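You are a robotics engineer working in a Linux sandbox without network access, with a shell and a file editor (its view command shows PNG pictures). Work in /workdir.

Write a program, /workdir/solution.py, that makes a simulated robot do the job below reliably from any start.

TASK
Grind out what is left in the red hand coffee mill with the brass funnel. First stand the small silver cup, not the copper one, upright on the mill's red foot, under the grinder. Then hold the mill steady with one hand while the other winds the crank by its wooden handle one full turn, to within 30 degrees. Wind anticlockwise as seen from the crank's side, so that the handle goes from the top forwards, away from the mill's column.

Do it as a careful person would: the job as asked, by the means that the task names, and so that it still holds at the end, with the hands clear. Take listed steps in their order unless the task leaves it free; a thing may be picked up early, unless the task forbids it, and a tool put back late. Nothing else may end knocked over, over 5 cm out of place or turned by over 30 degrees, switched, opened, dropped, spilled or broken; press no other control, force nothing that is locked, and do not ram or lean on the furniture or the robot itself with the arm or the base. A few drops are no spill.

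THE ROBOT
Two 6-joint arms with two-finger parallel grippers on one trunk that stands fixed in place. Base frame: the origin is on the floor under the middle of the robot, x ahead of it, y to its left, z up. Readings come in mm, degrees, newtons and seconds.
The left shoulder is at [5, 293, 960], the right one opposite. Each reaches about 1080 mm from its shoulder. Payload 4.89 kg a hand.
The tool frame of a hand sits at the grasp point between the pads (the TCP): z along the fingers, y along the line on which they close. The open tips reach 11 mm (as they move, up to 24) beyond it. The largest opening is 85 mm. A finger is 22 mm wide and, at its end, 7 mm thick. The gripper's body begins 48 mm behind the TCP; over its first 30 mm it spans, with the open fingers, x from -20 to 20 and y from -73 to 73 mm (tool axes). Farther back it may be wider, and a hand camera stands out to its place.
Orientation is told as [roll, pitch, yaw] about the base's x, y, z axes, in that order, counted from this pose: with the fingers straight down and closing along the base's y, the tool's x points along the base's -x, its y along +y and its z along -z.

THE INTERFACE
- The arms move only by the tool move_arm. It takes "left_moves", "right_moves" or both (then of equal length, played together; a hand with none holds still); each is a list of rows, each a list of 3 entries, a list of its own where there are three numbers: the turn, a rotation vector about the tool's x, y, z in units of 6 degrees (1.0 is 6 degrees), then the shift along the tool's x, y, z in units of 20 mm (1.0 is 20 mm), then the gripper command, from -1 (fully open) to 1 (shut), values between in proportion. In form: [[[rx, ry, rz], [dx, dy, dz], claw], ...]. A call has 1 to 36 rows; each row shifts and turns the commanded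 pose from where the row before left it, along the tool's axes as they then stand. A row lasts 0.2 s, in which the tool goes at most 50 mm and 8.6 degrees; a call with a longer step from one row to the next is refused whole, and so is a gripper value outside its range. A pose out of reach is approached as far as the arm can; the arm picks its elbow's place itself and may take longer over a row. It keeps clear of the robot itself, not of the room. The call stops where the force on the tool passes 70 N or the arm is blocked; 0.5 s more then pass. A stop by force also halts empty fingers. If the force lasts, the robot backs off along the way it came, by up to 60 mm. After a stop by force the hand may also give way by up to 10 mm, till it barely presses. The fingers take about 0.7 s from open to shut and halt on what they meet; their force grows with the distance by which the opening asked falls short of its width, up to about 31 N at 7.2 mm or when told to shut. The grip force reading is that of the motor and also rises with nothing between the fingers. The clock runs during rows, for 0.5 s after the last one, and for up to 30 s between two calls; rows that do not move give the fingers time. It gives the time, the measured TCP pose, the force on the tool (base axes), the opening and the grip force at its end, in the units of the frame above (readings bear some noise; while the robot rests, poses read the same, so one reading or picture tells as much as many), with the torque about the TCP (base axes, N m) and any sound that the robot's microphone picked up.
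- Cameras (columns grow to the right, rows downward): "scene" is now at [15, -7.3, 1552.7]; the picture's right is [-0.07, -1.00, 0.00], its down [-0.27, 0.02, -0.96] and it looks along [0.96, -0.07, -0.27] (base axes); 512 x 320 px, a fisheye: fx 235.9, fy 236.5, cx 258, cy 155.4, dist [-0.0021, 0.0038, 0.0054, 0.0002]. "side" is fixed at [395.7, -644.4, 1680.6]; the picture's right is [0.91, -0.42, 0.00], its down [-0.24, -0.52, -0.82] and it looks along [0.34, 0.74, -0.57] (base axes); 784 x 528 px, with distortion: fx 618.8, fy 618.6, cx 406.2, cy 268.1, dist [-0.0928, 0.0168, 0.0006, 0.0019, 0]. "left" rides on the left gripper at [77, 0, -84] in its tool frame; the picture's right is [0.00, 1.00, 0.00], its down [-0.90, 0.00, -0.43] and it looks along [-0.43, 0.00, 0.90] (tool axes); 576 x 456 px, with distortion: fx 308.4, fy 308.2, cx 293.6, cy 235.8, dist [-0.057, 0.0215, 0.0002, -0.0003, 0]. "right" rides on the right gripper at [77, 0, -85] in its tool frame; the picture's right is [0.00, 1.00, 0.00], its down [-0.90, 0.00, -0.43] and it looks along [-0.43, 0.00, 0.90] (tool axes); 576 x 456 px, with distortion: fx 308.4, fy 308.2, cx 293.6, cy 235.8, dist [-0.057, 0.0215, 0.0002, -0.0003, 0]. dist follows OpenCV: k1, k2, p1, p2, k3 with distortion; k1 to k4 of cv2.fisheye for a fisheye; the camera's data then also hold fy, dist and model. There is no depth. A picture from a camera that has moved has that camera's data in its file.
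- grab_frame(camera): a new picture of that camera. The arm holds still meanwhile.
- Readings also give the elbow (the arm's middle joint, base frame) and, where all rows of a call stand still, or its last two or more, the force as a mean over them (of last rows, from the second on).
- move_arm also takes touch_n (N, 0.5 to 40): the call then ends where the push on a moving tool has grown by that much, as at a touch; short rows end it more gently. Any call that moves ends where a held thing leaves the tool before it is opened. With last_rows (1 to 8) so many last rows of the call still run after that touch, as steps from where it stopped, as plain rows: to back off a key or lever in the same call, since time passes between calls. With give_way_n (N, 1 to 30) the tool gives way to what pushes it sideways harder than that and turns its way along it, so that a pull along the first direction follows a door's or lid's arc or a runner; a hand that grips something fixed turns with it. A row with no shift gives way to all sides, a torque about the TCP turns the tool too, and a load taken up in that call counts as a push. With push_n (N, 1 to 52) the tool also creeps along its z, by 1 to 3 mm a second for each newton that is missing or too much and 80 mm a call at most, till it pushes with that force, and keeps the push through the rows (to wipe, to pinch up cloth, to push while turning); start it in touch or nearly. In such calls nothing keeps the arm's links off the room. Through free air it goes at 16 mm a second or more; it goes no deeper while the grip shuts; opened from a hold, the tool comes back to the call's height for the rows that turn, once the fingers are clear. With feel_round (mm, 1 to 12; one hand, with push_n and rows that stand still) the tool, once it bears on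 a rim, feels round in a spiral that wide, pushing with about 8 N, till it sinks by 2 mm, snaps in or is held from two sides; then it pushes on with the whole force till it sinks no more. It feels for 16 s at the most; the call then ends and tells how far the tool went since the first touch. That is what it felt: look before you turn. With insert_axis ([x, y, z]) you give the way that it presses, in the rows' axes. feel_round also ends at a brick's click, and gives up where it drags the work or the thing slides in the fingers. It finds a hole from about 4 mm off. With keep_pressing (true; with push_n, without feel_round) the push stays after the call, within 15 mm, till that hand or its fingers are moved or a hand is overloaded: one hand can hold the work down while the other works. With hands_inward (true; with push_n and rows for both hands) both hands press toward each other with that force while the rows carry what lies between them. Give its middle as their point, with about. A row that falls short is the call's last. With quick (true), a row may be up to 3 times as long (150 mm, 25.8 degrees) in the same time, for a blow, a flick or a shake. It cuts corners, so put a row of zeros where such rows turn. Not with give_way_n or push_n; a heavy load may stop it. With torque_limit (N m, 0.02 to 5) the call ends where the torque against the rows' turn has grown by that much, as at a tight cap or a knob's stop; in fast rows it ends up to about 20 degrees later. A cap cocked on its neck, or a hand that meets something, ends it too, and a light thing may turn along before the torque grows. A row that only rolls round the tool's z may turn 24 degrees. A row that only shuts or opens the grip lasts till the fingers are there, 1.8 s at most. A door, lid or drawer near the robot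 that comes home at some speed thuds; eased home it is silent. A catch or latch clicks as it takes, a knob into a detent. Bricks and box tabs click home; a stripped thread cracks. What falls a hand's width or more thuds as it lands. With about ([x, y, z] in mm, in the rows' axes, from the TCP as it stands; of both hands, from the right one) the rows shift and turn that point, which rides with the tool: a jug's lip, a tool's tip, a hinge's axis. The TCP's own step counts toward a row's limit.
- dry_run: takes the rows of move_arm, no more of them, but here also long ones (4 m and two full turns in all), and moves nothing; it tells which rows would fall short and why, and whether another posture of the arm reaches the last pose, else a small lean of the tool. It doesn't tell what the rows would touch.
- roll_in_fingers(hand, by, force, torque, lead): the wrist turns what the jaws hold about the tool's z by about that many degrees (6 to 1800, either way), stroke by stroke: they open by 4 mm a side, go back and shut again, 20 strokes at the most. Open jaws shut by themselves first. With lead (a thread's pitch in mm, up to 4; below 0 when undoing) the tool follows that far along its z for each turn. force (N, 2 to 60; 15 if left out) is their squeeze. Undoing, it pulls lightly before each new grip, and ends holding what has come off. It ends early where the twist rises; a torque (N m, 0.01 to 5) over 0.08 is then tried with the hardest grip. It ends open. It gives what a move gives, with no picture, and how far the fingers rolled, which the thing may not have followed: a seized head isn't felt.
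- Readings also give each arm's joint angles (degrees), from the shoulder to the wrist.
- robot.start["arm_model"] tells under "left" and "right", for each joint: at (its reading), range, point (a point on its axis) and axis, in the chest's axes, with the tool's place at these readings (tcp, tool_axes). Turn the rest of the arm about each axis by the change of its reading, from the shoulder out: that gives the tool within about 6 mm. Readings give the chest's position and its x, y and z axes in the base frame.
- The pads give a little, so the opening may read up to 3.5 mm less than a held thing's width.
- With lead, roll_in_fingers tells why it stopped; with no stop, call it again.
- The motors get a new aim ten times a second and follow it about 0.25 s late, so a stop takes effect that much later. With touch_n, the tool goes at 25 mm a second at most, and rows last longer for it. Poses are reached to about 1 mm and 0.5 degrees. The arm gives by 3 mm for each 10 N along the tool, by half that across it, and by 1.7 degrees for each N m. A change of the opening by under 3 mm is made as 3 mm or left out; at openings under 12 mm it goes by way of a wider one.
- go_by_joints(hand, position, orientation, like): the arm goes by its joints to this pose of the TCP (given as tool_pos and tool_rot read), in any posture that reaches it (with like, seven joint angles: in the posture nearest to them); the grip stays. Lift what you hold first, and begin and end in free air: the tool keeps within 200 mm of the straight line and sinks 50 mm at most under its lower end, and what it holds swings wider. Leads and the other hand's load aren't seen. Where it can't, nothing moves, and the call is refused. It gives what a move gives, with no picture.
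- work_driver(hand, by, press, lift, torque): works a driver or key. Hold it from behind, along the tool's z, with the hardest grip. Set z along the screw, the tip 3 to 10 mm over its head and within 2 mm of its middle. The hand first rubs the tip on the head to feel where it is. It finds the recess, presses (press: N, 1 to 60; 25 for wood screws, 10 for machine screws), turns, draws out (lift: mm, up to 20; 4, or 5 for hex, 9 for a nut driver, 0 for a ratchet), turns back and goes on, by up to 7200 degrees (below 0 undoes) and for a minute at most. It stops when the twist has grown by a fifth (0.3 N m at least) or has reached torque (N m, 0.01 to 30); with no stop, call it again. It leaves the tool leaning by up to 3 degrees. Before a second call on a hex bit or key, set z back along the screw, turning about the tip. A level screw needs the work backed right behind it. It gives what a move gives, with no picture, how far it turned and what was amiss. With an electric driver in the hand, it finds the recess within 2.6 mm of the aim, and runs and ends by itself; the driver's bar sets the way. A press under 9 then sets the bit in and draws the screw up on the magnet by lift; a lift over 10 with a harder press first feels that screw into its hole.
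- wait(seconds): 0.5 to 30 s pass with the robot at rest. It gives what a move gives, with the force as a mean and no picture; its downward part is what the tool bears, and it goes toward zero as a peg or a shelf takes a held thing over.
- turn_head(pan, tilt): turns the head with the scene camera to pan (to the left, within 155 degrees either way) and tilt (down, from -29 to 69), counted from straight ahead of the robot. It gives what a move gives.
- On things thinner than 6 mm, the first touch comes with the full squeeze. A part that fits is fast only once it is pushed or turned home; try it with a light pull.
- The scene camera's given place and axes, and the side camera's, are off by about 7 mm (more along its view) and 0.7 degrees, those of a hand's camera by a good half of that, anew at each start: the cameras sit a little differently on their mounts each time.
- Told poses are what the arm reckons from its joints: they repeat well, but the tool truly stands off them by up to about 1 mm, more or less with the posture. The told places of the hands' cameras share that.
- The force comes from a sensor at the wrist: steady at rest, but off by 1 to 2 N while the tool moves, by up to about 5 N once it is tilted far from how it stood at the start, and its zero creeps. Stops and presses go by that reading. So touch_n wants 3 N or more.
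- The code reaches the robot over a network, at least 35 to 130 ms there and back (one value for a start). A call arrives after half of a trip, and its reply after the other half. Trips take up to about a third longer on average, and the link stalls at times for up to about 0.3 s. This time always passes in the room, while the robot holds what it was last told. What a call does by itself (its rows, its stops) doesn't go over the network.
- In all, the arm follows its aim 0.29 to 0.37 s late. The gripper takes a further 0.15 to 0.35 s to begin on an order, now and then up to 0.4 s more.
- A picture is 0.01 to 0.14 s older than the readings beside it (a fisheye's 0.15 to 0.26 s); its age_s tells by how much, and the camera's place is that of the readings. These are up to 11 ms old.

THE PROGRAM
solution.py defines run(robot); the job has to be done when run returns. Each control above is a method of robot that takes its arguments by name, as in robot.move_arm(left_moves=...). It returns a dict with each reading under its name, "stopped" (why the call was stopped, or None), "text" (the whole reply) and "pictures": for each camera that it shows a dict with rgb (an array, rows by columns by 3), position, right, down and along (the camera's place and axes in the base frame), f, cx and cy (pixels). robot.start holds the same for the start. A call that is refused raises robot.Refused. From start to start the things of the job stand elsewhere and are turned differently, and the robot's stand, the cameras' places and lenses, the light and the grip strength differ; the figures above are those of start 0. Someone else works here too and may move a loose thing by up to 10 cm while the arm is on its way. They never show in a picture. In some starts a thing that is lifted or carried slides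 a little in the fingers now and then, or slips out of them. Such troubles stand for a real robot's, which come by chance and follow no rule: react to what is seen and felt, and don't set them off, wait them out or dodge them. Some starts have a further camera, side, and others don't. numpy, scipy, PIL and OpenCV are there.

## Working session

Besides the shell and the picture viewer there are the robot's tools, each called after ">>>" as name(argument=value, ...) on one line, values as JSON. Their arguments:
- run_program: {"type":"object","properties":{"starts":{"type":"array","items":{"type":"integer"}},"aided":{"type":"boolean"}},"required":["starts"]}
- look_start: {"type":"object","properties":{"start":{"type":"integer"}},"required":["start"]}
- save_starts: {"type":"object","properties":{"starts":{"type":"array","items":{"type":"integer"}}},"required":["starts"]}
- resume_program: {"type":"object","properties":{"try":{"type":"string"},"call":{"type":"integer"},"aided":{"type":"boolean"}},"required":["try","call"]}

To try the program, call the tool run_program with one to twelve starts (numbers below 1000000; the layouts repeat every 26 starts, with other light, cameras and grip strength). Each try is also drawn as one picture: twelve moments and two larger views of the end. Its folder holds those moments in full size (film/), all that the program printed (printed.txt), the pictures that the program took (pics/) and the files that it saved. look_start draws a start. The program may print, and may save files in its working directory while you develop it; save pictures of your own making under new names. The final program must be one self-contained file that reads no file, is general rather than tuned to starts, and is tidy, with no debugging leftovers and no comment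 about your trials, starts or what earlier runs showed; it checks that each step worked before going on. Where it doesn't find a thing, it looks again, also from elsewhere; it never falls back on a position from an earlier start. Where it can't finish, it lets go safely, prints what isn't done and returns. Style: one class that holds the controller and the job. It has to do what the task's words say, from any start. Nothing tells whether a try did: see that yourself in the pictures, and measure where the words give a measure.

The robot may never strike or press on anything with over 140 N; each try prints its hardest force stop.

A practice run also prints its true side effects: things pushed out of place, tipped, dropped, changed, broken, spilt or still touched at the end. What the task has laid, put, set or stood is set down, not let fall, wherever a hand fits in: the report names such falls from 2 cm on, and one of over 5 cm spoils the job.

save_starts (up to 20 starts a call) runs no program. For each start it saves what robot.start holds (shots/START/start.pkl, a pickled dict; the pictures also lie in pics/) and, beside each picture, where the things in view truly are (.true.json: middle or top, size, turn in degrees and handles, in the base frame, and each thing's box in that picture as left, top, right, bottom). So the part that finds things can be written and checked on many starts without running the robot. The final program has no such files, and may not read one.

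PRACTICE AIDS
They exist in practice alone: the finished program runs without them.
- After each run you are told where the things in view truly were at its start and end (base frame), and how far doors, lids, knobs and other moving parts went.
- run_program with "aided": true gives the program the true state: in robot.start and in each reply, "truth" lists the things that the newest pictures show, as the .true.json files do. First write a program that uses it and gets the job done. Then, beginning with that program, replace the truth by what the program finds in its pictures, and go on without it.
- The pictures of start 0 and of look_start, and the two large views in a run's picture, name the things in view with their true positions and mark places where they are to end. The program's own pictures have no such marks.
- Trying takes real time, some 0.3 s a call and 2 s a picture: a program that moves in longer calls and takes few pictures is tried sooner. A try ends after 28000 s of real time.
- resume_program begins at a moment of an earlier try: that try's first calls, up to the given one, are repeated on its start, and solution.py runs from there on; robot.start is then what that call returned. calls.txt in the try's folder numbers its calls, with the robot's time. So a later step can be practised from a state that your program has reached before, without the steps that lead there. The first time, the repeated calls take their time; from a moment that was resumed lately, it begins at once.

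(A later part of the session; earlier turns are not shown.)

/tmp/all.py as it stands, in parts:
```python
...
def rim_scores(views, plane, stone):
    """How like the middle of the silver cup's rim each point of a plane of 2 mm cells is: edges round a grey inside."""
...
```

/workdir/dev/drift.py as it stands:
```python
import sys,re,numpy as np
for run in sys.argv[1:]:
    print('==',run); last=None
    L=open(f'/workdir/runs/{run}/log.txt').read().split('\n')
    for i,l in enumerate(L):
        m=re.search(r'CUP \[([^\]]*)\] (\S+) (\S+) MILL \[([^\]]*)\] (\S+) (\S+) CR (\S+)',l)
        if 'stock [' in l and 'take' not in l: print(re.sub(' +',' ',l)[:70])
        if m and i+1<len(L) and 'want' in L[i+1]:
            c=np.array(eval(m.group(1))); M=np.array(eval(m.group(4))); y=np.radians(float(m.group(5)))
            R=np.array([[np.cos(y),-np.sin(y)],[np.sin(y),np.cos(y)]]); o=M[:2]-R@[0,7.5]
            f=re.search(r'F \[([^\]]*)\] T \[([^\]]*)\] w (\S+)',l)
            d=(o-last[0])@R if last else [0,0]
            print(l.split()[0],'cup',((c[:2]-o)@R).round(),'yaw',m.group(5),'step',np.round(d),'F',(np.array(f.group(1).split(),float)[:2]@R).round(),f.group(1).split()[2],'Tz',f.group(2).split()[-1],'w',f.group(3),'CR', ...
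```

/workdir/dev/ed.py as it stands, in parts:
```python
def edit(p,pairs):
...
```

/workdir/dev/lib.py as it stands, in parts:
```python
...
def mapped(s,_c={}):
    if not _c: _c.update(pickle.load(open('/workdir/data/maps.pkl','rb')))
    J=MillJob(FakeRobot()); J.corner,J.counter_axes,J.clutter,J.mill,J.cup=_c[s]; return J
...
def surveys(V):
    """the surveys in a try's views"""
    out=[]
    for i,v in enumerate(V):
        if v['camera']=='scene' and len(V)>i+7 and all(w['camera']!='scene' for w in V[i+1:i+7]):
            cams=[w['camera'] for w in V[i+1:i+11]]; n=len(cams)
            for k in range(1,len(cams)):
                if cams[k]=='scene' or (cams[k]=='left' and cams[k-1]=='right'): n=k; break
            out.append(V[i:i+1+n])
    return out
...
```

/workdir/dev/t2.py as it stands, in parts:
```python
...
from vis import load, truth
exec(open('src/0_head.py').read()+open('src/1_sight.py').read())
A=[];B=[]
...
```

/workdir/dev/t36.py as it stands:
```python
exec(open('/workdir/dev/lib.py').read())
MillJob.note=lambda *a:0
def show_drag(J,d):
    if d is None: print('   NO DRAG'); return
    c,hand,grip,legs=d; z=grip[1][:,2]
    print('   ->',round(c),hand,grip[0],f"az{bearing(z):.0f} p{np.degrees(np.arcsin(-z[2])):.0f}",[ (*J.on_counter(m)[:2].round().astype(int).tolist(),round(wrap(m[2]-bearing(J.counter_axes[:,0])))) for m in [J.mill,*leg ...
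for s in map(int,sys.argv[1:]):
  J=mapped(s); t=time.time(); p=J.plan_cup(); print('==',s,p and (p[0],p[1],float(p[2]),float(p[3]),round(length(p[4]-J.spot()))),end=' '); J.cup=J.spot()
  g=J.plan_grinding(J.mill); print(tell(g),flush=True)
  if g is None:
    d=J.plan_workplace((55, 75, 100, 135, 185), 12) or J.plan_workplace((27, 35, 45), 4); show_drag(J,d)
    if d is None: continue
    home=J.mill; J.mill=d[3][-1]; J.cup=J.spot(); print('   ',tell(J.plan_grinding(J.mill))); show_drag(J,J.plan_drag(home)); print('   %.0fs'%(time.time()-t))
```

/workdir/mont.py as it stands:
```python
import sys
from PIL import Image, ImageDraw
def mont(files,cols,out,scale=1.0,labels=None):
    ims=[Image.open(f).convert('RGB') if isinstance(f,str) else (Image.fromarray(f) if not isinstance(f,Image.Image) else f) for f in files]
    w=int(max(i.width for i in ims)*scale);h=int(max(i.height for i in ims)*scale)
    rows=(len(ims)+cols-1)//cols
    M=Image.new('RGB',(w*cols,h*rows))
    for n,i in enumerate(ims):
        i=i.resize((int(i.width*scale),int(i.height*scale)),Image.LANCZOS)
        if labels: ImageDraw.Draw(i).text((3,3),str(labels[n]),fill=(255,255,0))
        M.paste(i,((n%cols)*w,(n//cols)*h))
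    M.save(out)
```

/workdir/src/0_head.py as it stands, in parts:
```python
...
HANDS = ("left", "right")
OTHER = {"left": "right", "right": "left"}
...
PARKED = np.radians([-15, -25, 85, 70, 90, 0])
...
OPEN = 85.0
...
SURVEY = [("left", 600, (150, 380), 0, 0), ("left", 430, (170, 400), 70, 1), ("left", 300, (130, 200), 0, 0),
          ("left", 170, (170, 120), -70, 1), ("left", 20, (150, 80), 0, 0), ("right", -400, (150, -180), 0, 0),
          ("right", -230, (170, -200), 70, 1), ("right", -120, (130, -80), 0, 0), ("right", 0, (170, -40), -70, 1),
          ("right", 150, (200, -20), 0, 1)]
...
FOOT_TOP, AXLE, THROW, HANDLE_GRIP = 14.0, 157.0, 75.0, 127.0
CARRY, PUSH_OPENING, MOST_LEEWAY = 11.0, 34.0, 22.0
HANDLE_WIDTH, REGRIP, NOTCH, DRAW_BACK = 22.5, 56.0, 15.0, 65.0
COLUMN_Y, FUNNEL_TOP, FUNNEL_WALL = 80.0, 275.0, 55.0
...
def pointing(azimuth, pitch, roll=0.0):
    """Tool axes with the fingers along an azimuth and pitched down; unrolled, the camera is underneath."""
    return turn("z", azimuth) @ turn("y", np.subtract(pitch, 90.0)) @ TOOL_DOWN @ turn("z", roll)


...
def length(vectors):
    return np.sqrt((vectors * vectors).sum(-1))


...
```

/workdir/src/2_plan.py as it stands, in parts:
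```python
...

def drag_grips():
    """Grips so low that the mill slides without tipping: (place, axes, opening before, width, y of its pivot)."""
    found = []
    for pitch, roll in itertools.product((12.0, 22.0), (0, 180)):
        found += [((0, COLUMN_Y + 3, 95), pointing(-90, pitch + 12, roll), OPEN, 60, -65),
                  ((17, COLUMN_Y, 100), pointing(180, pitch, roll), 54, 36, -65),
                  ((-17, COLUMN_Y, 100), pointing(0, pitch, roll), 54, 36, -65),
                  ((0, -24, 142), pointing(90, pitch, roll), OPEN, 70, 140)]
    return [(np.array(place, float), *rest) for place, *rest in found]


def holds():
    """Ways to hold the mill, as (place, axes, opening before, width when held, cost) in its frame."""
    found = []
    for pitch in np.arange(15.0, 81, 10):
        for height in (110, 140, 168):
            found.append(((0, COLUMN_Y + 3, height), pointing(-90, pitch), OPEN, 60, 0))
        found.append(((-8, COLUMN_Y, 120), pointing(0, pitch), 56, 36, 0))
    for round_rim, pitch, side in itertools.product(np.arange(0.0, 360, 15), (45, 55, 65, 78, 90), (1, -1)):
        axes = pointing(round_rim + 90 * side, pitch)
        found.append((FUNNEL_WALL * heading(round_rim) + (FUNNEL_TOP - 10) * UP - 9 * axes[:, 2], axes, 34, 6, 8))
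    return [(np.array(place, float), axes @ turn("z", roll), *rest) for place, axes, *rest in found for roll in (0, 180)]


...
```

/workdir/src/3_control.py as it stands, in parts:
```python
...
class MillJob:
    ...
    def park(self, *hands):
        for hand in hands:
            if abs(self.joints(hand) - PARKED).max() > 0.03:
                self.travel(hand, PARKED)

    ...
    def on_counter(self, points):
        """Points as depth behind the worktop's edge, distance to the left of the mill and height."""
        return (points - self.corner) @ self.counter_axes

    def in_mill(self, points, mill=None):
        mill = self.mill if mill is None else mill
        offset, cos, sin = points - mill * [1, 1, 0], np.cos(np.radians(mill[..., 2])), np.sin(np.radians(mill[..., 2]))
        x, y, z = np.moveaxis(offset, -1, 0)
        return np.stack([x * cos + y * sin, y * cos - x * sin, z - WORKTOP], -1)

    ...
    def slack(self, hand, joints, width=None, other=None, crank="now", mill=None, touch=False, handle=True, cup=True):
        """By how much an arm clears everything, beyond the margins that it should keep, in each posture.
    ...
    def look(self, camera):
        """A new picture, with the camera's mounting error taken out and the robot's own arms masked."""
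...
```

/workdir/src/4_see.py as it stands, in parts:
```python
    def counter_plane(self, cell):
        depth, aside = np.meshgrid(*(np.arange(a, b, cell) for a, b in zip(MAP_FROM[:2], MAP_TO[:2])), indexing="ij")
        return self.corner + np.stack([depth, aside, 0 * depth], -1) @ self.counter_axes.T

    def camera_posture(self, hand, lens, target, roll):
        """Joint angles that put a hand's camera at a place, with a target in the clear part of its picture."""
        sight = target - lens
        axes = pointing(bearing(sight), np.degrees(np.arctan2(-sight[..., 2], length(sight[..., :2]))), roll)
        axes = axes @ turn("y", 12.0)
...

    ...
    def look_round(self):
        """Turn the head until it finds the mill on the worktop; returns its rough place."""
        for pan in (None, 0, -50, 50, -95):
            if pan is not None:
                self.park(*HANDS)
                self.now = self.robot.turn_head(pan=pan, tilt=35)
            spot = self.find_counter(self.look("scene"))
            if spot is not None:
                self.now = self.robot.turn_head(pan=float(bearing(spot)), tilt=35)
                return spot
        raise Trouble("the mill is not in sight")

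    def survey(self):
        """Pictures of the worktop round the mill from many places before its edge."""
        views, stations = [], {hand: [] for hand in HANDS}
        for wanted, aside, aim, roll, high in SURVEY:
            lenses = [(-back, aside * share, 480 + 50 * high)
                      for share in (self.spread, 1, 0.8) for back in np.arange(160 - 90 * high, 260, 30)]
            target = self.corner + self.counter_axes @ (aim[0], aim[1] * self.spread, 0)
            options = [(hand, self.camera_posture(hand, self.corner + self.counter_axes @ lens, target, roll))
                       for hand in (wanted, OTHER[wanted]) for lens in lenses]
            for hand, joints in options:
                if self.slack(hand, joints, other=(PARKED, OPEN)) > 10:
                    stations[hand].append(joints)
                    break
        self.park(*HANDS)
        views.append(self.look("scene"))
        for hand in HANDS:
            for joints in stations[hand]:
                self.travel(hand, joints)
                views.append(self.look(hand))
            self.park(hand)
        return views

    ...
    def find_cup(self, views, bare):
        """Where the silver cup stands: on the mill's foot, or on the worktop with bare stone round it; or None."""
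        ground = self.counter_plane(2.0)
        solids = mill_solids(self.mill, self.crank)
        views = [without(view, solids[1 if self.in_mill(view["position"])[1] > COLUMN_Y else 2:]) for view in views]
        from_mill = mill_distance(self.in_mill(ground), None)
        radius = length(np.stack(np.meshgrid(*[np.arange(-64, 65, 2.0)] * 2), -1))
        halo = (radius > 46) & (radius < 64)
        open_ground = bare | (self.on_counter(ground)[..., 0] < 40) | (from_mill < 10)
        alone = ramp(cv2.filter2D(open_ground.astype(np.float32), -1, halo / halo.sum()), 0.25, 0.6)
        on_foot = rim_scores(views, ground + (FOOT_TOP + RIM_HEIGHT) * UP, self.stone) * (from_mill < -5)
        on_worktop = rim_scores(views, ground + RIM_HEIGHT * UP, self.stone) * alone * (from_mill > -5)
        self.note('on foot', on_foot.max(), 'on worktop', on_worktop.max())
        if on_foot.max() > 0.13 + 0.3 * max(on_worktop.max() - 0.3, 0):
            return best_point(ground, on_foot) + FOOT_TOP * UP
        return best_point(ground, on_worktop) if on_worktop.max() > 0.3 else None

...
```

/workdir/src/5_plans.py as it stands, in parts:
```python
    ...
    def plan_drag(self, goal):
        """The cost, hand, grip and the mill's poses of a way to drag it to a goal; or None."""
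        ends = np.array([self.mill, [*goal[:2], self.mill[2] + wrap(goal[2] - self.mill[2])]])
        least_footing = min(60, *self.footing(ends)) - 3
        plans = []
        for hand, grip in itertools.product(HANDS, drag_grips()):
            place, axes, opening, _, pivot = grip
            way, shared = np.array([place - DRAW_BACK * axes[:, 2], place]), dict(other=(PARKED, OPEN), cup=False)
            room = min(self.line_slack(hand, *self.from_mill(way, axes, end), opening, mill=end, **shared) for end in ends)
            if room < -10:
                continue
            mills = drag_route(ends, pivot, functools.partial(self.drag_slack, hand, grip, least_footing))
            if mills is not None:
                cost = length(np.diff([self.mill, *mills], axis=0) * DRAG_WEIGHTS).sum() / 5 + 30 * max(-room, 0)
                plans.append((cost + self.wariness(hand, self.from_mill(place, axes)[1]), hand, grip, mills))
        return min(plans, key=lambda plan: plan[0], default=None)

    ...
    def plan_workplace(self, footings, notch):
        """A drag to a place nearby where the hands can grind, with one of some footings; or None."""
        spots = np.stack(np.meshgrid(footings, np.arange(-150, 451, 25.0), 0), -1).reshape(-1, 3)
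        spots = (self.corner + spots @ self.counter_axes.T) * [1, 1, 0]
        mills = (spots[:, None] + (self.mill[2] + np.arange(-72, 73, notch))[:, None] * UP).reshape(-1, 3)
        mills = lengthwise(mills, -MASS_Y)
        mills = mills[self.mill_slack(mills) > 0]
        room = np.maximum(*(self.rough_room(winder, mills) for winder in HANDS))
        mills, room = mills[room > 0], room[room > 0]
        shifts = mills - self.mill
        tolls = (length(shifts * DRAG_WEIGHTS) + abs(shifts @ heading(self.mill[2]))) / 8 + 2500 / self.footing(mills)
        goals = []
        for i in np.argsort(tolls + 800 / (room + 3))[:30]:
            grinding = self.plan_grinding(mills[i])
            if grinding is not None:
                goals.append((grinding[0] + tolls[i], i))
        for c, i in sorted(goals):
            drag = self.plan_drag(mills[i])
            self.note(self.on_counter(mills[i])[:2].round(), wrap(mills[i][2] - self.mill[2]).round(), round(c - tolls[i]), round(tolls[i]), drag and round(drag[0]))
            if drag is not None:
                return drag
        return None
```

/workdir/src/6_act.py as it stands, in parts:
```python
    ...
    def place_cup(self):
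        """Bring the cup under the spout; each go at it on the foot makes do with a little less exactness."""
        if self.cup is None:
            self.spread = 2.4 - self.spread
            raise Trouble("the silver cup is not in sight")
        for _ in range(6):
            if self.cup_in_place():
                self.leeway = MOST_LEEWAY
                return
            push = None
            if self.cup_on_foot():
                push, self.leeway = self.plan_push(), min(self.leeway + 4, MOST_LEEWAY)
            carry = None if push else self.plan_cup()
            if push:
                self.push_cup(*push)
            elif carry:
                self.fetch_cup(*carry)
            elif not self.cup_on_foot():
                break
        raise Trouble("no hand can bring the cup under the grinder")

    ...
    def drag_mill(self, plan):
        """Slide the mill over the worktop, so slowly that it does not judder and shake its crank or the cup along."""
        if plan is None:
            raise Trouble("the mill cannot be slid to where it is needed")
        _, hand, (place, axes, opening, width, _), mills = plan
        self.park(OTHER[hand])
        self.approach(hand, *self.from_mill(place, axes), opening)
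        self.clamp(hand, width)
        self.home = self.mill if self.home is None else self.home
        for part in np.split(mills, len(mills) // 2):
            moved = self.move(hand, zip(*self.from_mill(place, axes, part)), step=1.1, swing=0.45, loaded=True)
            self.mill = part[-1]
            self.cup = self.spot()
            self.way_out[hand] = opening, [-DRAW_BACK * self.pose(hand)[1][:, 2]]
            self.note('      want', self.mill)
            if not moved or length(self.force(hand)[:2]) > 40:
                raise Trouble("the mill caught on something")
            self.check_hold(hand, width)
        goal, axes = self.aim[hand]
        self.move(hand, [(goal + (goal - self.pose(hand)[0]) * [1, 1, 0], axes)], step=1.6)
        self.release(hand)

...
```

View /workdir/v/a.png

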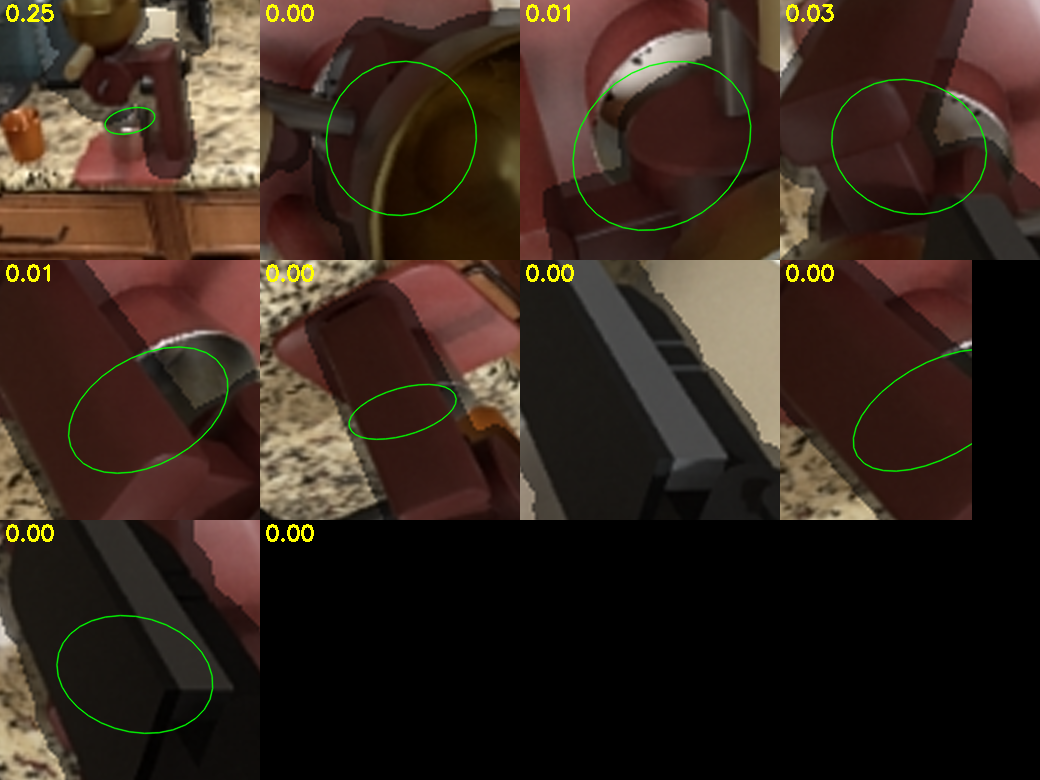

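```bash
cd /workdir && python - <<'E'
import glob,re,numpy as np
for f in sorted(glob.glob('runs/0*/log.txt')):
    if int(f[5:8])<17: continue
    L=open(f).read().split('\n')
    for i,l in enumerate(L):
        if '> push_cup' in l:
            ms=[x for x in L[i:i+6] if 'move err' in x]
            cs=[x for x in L[i:i+14] if re.match(r'\S+ cup ',x)]
            if not ms: continue
            m=re.search(r'(left|right) \[([^\]]*)\] F \[([^\]]*)\].*w (\S+) ',ms[0].split('|')[0]); c=re.search(r'CUP \[([^\]]*)\] (\S+) (\S+)',ms[0])
            p=np.array(m.group(2).split(),float)
            print(f.split('/')[1],p,m.group(3),'stopped' in ms[0], c and np.hypot(*(np.array(eval(c.group(1)))-p)[:2]).round(), re.sub(' +',' ',cs[0]).split('[')[1] if cs else '')
E
ls runs/026_start4/pics | head -40 | tr '\n' ' '; ls runs/026_start4/film
```

```text
023_start0 [ 674.9 -100.4  969.9] -3.  -0.6  0.7 False 55.0  4.8 -1.3 61. ]
023_start15 [724.1 375.5 969.7]  0.8 -0.4  1.2 False 55.0  4.1 -2.1 61. ]
023_start4 [ 758.1 -710.9  967.3]  0.1 -1.2  0.5 False 55.0 -2.2 5.2 61. ]
023_start5 [ 558.2 -843.8  966.4]  0.9  0.5 -1.2 False 57.0  1.9 5.5 61. ]
023_start9 [ 777.8 -825.7  969.6] -1.2 -0.5 -0.7 False 55.0 -1.9 0.4 61. ]
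026_start35 [ 778.6 -823.9  969. ] -0.4  1.9 -0.1 False 56.0 -2. 4.9 61. ]
026_start4 [ 758.2 -709.6  967.2]  0.3 -0.6  0.3 False 71.0  5.1 -13.2 61. ]
026_start5 [ 558.2 -843.6  966.3]  1.7  0.7 -0.4 False 55.0  4.2 6.9 61. ]
026_start9 [ 777.9 -824.7  969.4] -0.9  0.5  0.1 False 55.0 -2. 3.4 61. ]
000_left.json 000_left.png 000_right.json 000_right.png 000_scene.json 000_scene.png 000_side.json 000_side.png 001_scene.json 001_scene.png 006_scene.json 006_scene.png 008_right.json 008_right.png 011_right.json 011_right.png 013_right.json 013_right.png 016_right.json 016_right.png 020_right.json 020_right.png 024_right.json 024_right.png 028_right.json 028_right.png 031_right.json 031_right.png 035_right.json 035_right.png 040_right.json 040_right.png 051_right.json 051_right.png 061_right.json 061_right.png 068_right.json 068_right.png 069_scene.json 069_scene.png 00_0s.png
01_27s.png
02_50s.png
03_99s.png
04_159s.png
05_199s.png
06_289s.png
07_356s.png
08_453s.png
09_582s.png
10_647s.png
11_745s.png
```

```bash
cd /workdir && python dev/drift.py 026_start5 | head -64;  grep want runs/026_start5/log.txt | head -22 | sed -E 's/ +/ /g' | tr '\n' ';'
```

```text
== 026_start5
62.0 stock [ 533. -892.2 71.4] [ 775.7 -610.7 915. ] 0.0 [ 386.7 -744.
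119.0 stock [ 533.1 -892.2 71.4] [ 729. -533. 915.] 0.0 [ 386.7 -744.7
221.8 cup [ 1. -0.] yaw 63.0 step [0 0] F [-8.  8.] 0. Tz 0.33 w 60.0 CR -0.0
228.5 cup [-0. -0.] yaw 53.0 step [ 14. -11.] F [-9.  6.] 0. Tz 0.53 w 60.0 CR -0.0
235.3 cup [-0. -0.] yaw 42.0 step [ 16. -12.] F [-7.  8.] -0.5 Tz 0.25 w 60.0 CR -0.0
242.5 cup [-1. -1.] yaw 32.0 step [ 18. -11.] F [-9.  9.] -0.6 Tz -0.37 w 60.0 CR -0.0
252.6 cup [-1. -2.] yaw 27.0 step [ 7. 34.] F [ -3. -18.] -0.1 Tz -0.43 w 60.0 CR -0.0
262.6 cup [-1. -3.] yaw 25.0 step [ 9. 43.] F [ -2. -19.] 0.4 Tz -0.52 w 60.0 CR -0.0
272.6 cup [-2. -4.] yaw 24.0 step [10. 44.] F [ -3. -19.] -0.2 Tz 0.05 w 60.0 CR -0.0
282.6 cup [-1. -4.] yaw 23.0 step [ 8. 45.] F [ -2. -19.] -1.6 Tz -0.52 w 60.0 CR -0.0
296.1 cup [-1. -7.] yaw 48.0 step [-9. 19.] F [13. -4.] -0.4 Tz -0.68 w 60.4 CR -0.0
309.8 cup [-2. -6.] yaw 70.0 step [-18.   8.] F [11. -3.] -0.2 Tz -0.3 w 60.4 CR 0.0
323.4 cup [-1. -6.] yaw 86.0 step [-25.  -2.] F [11.  8.] 1.8 Tz 0.58 w 59.7 CR 0.0
336.9 cup [-1. -8.] yaw 97.0 step [-35. -21.] F [ 9. 10.] 3. Tz 0.6 w 55.9 CR -0.1
347.8 cup [-0. -8.] yaw 88.0 step [ 19. -32.] F [-12.  11.] 2.2 Tz 1.17 w 54.0 CR -0.1
396.2 stock [ 587.6 -761.8 87.6] [ 593.2 -759. 929. ] 0.0 [ 386.7 -744
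437.8 cup [-1. -7.] yaw 94.0 step [-6.  6.] F [ 6. -8.] -2.7 Tz 0.15 w 60.0 CR -0.1
442.4 cup [ 0. -8.] yaw 101.0 step [-7. 10.] F [ 8. -7.] -2.8 Tz 0.27 w 60.0 CR -0.1
446.9 cup [ 0. -7.] yaw 108.0 step [-6.  7.] F [ 6. -9.] -1.6 Tz -0.11 w 60.0 CR -0.1
451.2 cup [-0. -8.] yaw 115.0 step [-5.  8.] F [ 7. -7.] -0.8 Tz 0.17 w 60.0 CR -0.1
454.5 cup [-0. -8.] yaw 115.0 step [ 1. -4.] F [-9. 10.] -8.2 Tz -0.27 w 60.0 CR -0.1
457.7 cup [-0. -8.] yaw 115.0 step [  3. -12.] F [-6.  9.] -9.4 Tz -0.74 w 60.0 CR -0.1
460.9 cup [-1. -8.] yaw 116.0 step [  4. -11.] F [-5. 14.] -5. Tz 0.54 w 60.0 CR -0.1
464.1 cup [-1. -8.] yaw 116.0 step [  4. -12.] F [-9. 11.] -8.7 Tz 0.45 w 60.0 CR -0.1
467.7 cup [-1. -9.] yaw 119.0 step [ -0. -11.] F [ 1. 12.] -4.5 Tz 0.53 w 60.0 CR -0.1
471.3 cup [-1. -9.] yaw 122.0 step [ -3. -12.] F [-3. 12.] -8.7 Tz 0.75 w 60.0 CR -0.1
474.9 cup [-2. -9.] yaw 126.0 step [ -2. -12.] F [-1. 13.] -8.9 Tz 0.55 w 60.0 CR -0.1
478.5 cup [-1. -8.] yaw 129.0 step [ -4. -12.] F [ 0. 12.] -9.8 Tz 0.17 w 60.0 CR -0.1
489.8 cup [-1. -8.] yaw 130.0 step [ 15. -46.] F [-4. 12.] -12.2 Tz 0.86 w 60.0 CR -0.1
500.9 cup [-2. -9.] yaw 130.0 step [ 18. -46.] F [-5. 12.] -14.2 Tz 0.89 w 59.7 CR -0.1
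512.2 cup [-2. -9.] yaw 130.0 step [ 18. -46.] F [-5. 12.] -13.5 Tz 0.08 w 59.7 CR -0.1
523.4 cup [ -3. -10.] yaw 131.0 step [ 16. -46.] F [-7. 10.] -17.7 Tz 0.07 w 59.7 CR -0.1
528.2 cup [-2. -9.] yaw 126.0 step [10.  6.] F [-10.  -6.] -17.6 Tz 0.47 w 59.7 CR -0.1
532.8 cup [ -2. -10.] yaw 121.0 step [ 9. 12.] F [-12.  -9.] -17.3 Tz 0.07 w 59.7 CR -0.1
537.2 cup [ -3. -10.] yaw 116.0 step [ 7. 12.] F [-6. -4.] -11.6 Tz 1.11 w 59.7 CR -0.1
541.6 cup [ -3. -10.] yaw 110.0 step [ 7. 13.] F [-11. -13.] -10.1 Tz -0.37 w 59.7 CR -0.1
591.8 stock [ 678.3 -569.2 109.4] [ 685.1 -566.8 929. ] 0.0 [ 386.7 -7
735.9 stock [ 678.9 -570.3 109. ] [ 683.9 -568.2 929. ] 359.7135212753
763.4 cup [ -4. -11.] yaw 114.0 step [-7.  3.] F [ 9. -3.] 0.1 Tz 0.07 w 60.0 CR 359.6
767.4 cup [ -3. -10.] yaw 120.0 step [-9.  3.] F [10. -2.] 0. Tz 0.42 w 60.0 CR 359.6
771.4 cup [ -2. -12.] yaw 125.0 step [-9.  4.] F [ 8. -4.] -0.6 Tz -0.33 w 60.0 CR 359.6
775.5 cup [ -3. -11.] yaw 131.0 step [-8.  4.] F [11. -2.] 1.6 Tz -0.19 w 60.0 CR 359.6
786.3 cup [ -3. -12.] yaw 132.0 step [-4. 42.] F [ -0. -18.] -0.3 Tz 0.8 w 60.0 CR 359.6
797.1 cup [ -3. -14.] yaw 132.0 step [-5. 49.] F [  3. -17.] 1. Tz 1.08 w 60.0 CR 359.7
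808.0 cup [ -4. -16.] yaw 132.0 step [-4. 48.] F [ -0. -19.] -1.3 Tz 0.44 w 60.0 CR 359.7
818.8 cup [ -4. -18.] yaw 132.0 step [-5. 50.] F [ -2. -16.] -2.6 Tz 0.14 w 60.0 CR 359.7
832.5 cup [ -4. -19.] yaw 110.0 step [12. 14.] F [-8. -4.] -0.2 Tz 1.4 w 60.4 CR 359.7
846.1 cup [ -4. -20.] yaw 88.0 step [13.  3.] F [-13.  -6.] -2.8 Tz 0.07 w 60.4 CR 359.7
859.8 cup [ -5. -20.] yaw 70.0 step [24. -9.] F [-6.  2.] -1. Tz -1.28 w 60.0 CR 359.7
873.6 cup [ -6. -20.] yaw 57.0 step [ 35. -25.] F [-10.  10.] -0.7 Tz -0.45 w 55.9 CR 359.7
883.7 cup [ -5. -20.] yaw 66.0 step [-17. -28.] F [11.  7.] -0.3 Tz -0.09 w 54.0 CR 359.6
929.6 stock [ 611.7 -714.7 66.3] [ 625.7 -724.7 929. ] 359.71352127535
960.6 cup [ -4. -20.] yaw 69.0 step [ -6. -12.] F [ 7. 10.] -1. Tz -0.48 w 59.7 CR 359.6
965.4 cup [ -5. -20.] yaw 73.0 step [ -7. -17.] F [6. 8.] -4.4 Tz 0.21 w 59.7 CR 359.6
970.4 cup [ -5. -20.] yaw 77.0 step [ -9. -17.] F [ 7. 11.] -0.9 Tz 0.25 w 59.7 CR 359.6
975.6 cup [ -6. -21.] yaw 81.0 step [ -9. -16.] F [6. 9.] 0.5 Tz 0.0 w 59.7 CR 359.6
979.2 cup [ -5. -20.] yaw 84.0 step [-5.  2.] F [ 10. -11.] -0.1 Tz -0.16 w 59.7 CR 359.6
982.8 cup [ -5. -21.] yaw 88.0 step [-4.  8.] F [  7. -16.] 1.1 Tz 0.91 w 59.7 CR 359.6
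986.0 cup [ -5. -20.] yaw 93.0 step [-4.  9.] F [  7. -16.] -0.3 Tz 0.3 w 59.7 CR 359.6
989.2 cup [ -5. -21.] yaw 96.0 step [-4.  8.] F [  5. -17.] -0.3 Tz 0.4 w 59.7 CR 359.6
999.7 cup [ -5. -21.] yaw 98.0 step [-10.  40.] F [ -0. -23.] 2.9 Tz 0.52 w 59.7 CR 359.6
1010.2 cup [ -5. -22.] yaw 98.0 step [-11.  41.] F [  4. -20.] 2.6 Tz 1.05 w 60.0 CR 359.6
1020.6 cup [ -5. -23.] yaw 98.0 step [-11.  41.] F [  7. -18.] 1.9 Tz 0.98 w 60.0 CR 359.6
221.8 want [ 547.1 -889.3 60.1];228.5 want [ 563.2 -887.7 48.9];235.3 want [ 581.3 -887.7 37.6];242.5 want [ 600.8 -889.7 26.4];252.6 want [ 592.1 -846. 26.4];262.6 want [ 583.3 -802.2 26.4];272.6 want [ 574.6 -758.5 26.4];282.6 want [ 565.8 -714.7 26.4];296.1 want [ 543.1 -716. 52.6];309.8 want [ 530.9 -725.4 78.9];323.4 want [ 532. -737.4 105.1];336.9 want [ 545.9 -745.9 131.4];347.8 want [ 580.9 -710.9 131.4];437.8 want [ 579. -770.3 95.1];442.4 want [ 571.6 -778.7 102.6];446.9 want [ 565.2 -786.8 110.1];451.2 want [ 559.9 -794.6 117.6];454.5 want [ 568.7 -785.9 117.6];457.7 want [ 577.4 -777.1 117.6];460.9 want [ 586.2 -768.4 117.6];464.1 want [ 594.9 -759.6 117.6];467.7 want [ 605.8 -754.6 121.3];
```

```bash
cd /workdir && python - <<'E'
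exec(open('dev/ed.py').read())
edit('2_plan.py',[(('def drag_grips','def holds'),'''def drag_grips():
    """Grips so low that the mill slides without tipping: (place, axes, opening before, width, y of its pivot, cost)."""
    found = []
    for pitch, roll in itertools.product((12.0, 22.0, 32.0), (0, 180)):
        found += [((0, COLUMN_Y - 3, 95), pointing(-90, pitch + 12, roll), OPEN, 60, -65, 80),
                  ((17, COLUMN_Y, 100), pointing(180, pitch, roll), 54, 36, -65, 0),
                  ((-17, COLUMN_Y, 100), pointing(0, pitch, roll), 54, 36, -65, 0),
                  ((0, -24, 142), pointing(90, pitch, roll), OPEN, 70, 140, 0)]
    return [(np.array(place, float), *rest) for place, *rest in found]


''')])
edit('5_plans.py',[("place, axes, opening, _, pivot = grip","place, axes, opening, _, pivot, cost = grip"),
("cost = length(np.diff([self.mill, *mills]","cost += length(np.diff([self.mill, *mills]")])
edit('6_act.py',[("(place, axes, opening, width, _), mills = plan","(place, axes, opening, width, *_), mills = plan"),
("self.leeway = MOST_LEEWAY\n","self.leeway = max(self.leeway, USUAL_LEEWAY)\n")])
edit('0_head.py',[("CARRY, PUSH_OPENING, MOST_LEEWAY = 11.0, 34.0, 22.0","CARRY, PUSH_OPENING, USUAL_LEEWAY, MOST_LEEWAY = 11.0, 34.0, 20.0, 32.0")])
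edit('4_see.py',[(('    def survey(self):','        self.park(*HANDS)\n        views.append(self.look("scene"))'),'''    def viewpoints(self):
        """For each picture of a survey: the hand to take it, places for its lens, best first, its aim and its roll."""
        points = []
        for hand, aside, (aim_depth, aim_aside), roll, high in SURVEY:
            lenses = [(-back, aside * share, 480 + 50 * high)
                      for share in (self.spread, 1, 0.8) for back in np.arange(160 - 90 * high, 260, 30)]
            points.append((hand, lenses, (aim_depth, aim_aside * self.spread, 0), roll))
        if self.mill is not None:
            spot = self.on_counter(self.spot())
            for hand, aside in zip(HANDS, (150, -150)):
                lenses = [(-back, spot[1] + aside, height) for height in (260, 330) for back in (170, 210, 250)]
                points.append((hand, lenses, spot, 0))
        return points

    def survey(self):
        """Pictures of the worktop round the mill from many places before its edge."""
        views, stations = [], {hand: [] for hand in HANDS}
        for wanted, lenses, aim, roll in self.viewpoints():
            options = [(hand, self.camera_posture(hand, self.off_counter(lens), self.off_counter(aim), roll))
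                       for hand in (wanted, OTHER[wanted]) for lens in lenses]
            for hand, joints in options:
                if self.slack(hand, joints, other=(PARKED, OPEN)) > 10:
                    stations[hand].append(joints)
                    break
'''),
("on_foot = rim_scores(views, ground","on_foot = rim_scores(views[1:], ground"),
("return self.corner + np.stack([depth, aside, 0 * depth], -1) @ self.counter_axes.T","return self.off_counter(np.stack([depth, aside, 0 * depth], -1))")])
edit('3_control.py',[("""    def in_mill(self, points, mill=None):
""","""    def off_counter(self, points):
        return self.corner + points @ self.counter_axes.T

    def in_mill(self, points, mill=None):
""")])
edit('5_plans.py',[("spots = (self.corner + spots @ self.counter_axes.T) * [1, 1, 0]","spots = self.off_counter(spots) * [1, 1, 0]")])
E
cat > dev/t37.py <<'E'
exec(open('/workdir/dev/lib.py').read())
for s in range(26):
    J=mapped(s); J.cup=J.spot(); out=[]
    for wanted,lenses,aim,roll in J.viewpoints()[-2:]:
        ok=[(h,l) for h in (wanted,OTHER[wanted]) for l in lenses if J.slack(h,J.camera_posture(h,J.off_counter(l),J.off_counter(aim),roll),other=(PARKED,OPEN))>10]
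        out.append(ok and (ok[0][0],np.round(ok[0][1]).tolist()))
    print(s,out)
E
export OMP_NUM_THREADS=1 OPENBLAS_NUM_THREADS=1; python dev/t37.py; (python dev/t36.py 9 0 > /tmp/a.txt 2>&1 &  python dev/t36.py 4 5 15 > /tmp/b.txt 2>&1; wait); cat /tmp/a.txt /tmp/b.txt
```

```text
0 [('left', [-170.0, 151.0, 260.0]), ('right', [-170.0, -149.0, 260.0])]
1 [('left', [-170.0, 134.0, 260.0]), ('right', [-170.0, -166.0, 260.0])]
2 [('left', [-170.0, 154.0, 260.0]), ('right', [-170.0, -146.0, 260.0])]
3 [('left', [-170.0, 153.0, 260.0]), ('right', [-170.0, -147.0, 260.0])]
4 [('right', [-170.0, 147.0, 260.0]), []]
5 [[], ('right', [-170.0, -151.0, 260.0])]
6 [('left', [-170.0, 155.0, 260.0]), ('right', [-170.0, -145.0, 260.0])]
7 [('left', [-170.0, 157.0, 260.0]), ('right', [-170.0, -143.0, 260.0])]
8 [('left', [-170.0, 154.0, 260.0]), ('right', [-170.0, -146.0, 260.0])]
9 [('right', [-170.0, 159.0, 260.0]), ('right', [-170.0, -141.0, 260.0])]
10 [('left', [-170.0, 150.0, 260.0]), ('right', [-170.0, -150.0, 260.0])]
11 [('left', [-170.0, 143.0, 260.0]), ('right', [-170.0, -157.0, 260.0])]
12 [('left', [-170.0, 134.0, 260.0]), ('right', [-170.0, -166.0, 260.0])]
13 [('left', [-170.0, 151.0, 260.0]), ('right', [-170.0, -149.0, 260.0])]
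14 [('left', [-170.0, 158.0, 260.0]), ('right', [-170.0, -142.0, 260.0])]
15 [('left', [-170.0, 147.0, 330.0]), ('right', [-250.0, -153.0, 260.0])]
16 [('left', [-170.0, 148.0, 260.0]), ('right', [-170.0, -152.0, 260.0])]
17 [('left', [-170.0, 149.0, 260.0]), ('right', [-170.0, -151.0, 260.0])]
18 [('left', [-170.0, 162.0, 260.0]), ('right', [-170.0, -138.0, 260.0])]
19 [('left', [-170.0, 149.0, 260.0]), ('right', [-170.0, -151.0, 260.0])]
20 [('left', [-170.0, 156.0, 260.0]), ('right', [-170.0, -144.0, 260.0])]
21 [('left', [-170.0, 157.0, 260.0]), ('right', [-170.0, -143.0, 260.0])]
22 [('left', [-170.0, 148.0, 260.0]), ('right', [-170.0, -152.0, 260.0])]
23 [('left', [-170.0, 158.0, 260.0]), ('right', [-170.0, -142.0, 260.0])]
24 [('left', [-170.0, 159.0, 260.0]), ('right', [-170.0, -141.0, 260.0])]
25 [('left', [-170.0, 162.0, 260.0]), ('right', [-170.0, -138.0, 260.0])]
== 9 ('right', 45.0, -80.0, -80.0, 46) NONE
   -> 182 right [ 17.  80. 100.] az180 p32 [(276, 9, -179), (258, 167, -149), (85, 389, -149), (35, 395, -179)]
    88 right hold [  0.  83. 168.] az-90 p25 w60 | * 0-60(ψ-135 β0) 60-120(ψ-135 β15) 120-195(ψ-165 β30) 195-270(ψ135 β30) 270-360(ψ60 β15) *
   -> 182 right [ 17.  80. 100.] az180 p32 [(35, 395, -179), (85, 389, -149), (258, 167, -149), (276, 9, -179)]
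   22s
== 0 ('left', 45.0, 10.0, 0.0, 36) NONE
   -> 54 left [  0. -24. 142.] az90 p12 [(127, 1, -91), (47, 50, -109), (87, 110, -139), (122, 40, -139)]
    81 left hold [-38. -40. 274.] az135 p78 w6 | * 0-120(ψ-135 β15) 120-240(ψ-180 β30) 240-360(ψ120 β15) *
   -> 54 left [  0. -24. 142.] az90 p12 [(122, 40, -139), (87, 110, -139), (47, 50, -109), (127, 1, -91)]
   93s
== 4 ('right', 45.0, -80.0, -80.0, 56) NONE
   -> 92 right [ 17.  80. 100.] az180 p22 [(284, -3, 170), (305, -3, -172), (272, 101, -157), (198, 225, -157), (149, 224, 158), (107, 169, 158)]
    78 right hold [  0.  83. 110.] az-90 p15 w60 | * 0-120(ψ-120 β15) 120-240(ψ-180 β30) 240-300(ψ135 β15) 300-360(ψ135 β0) *
   -> 92 right [ 17.  80. 100.] az180 p22 [(107, 169, 158), (149, 224, 158), (198, 225, -157), (272, 101, -157), (305, -3, -172), (284, -3, 170)]
   29s
== 5 ('right', 36.0, -70.0, -120.0, 56) NONE
   -> 167 right [ 17.  80. 100.] az180 p32 [(208, -1, 116), (254, -11, -169), (131, 311, -169), (84, 318, 152)]
    83 right hold [  0.  83. 168.] az-90 p25 w60 | * 0-120(ψ-120 β15) 120-240(ψ-180 β30) 240-300(ψ135 β15) 300-360(ψ135 β0) *
   -> 167 right [ 17.  80. 100.] az180 p32 [(84, 318, 152), (131, 311, -169), (254, -11, -169), (208, -1, 116)]
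   39s
== 15 ('left', 45.0, -30.0, -30.0, 36) NONE
   -> 81 left [  0. -24. 142.] az90 p22 [(168, -3, -118), (51, 36, -118), (53, 116, -142), (123, -59, -142)]
    89 left hold [ 39. -39. 274.] az0 p90 w6 | * 0-90(ψ-135 β15) 90-180(ψ-165 β30) 180-300(ψ150 β30) 300-360(ψ135 β15) *
   -> 81 left [  0. -24. 142.] az90 p22 [(123, -59, -142), (53, 116, -142), (51, 36, -118), (168, -3, -118)]
   30s
```

```bash
cd /workdir && sed -i 's/V\[i+1:i+11\]/V[i+1:i+13]/' dev/lib.py && cat src/*.py dev/d2.py > solution.py
```

```text
(no output)
```

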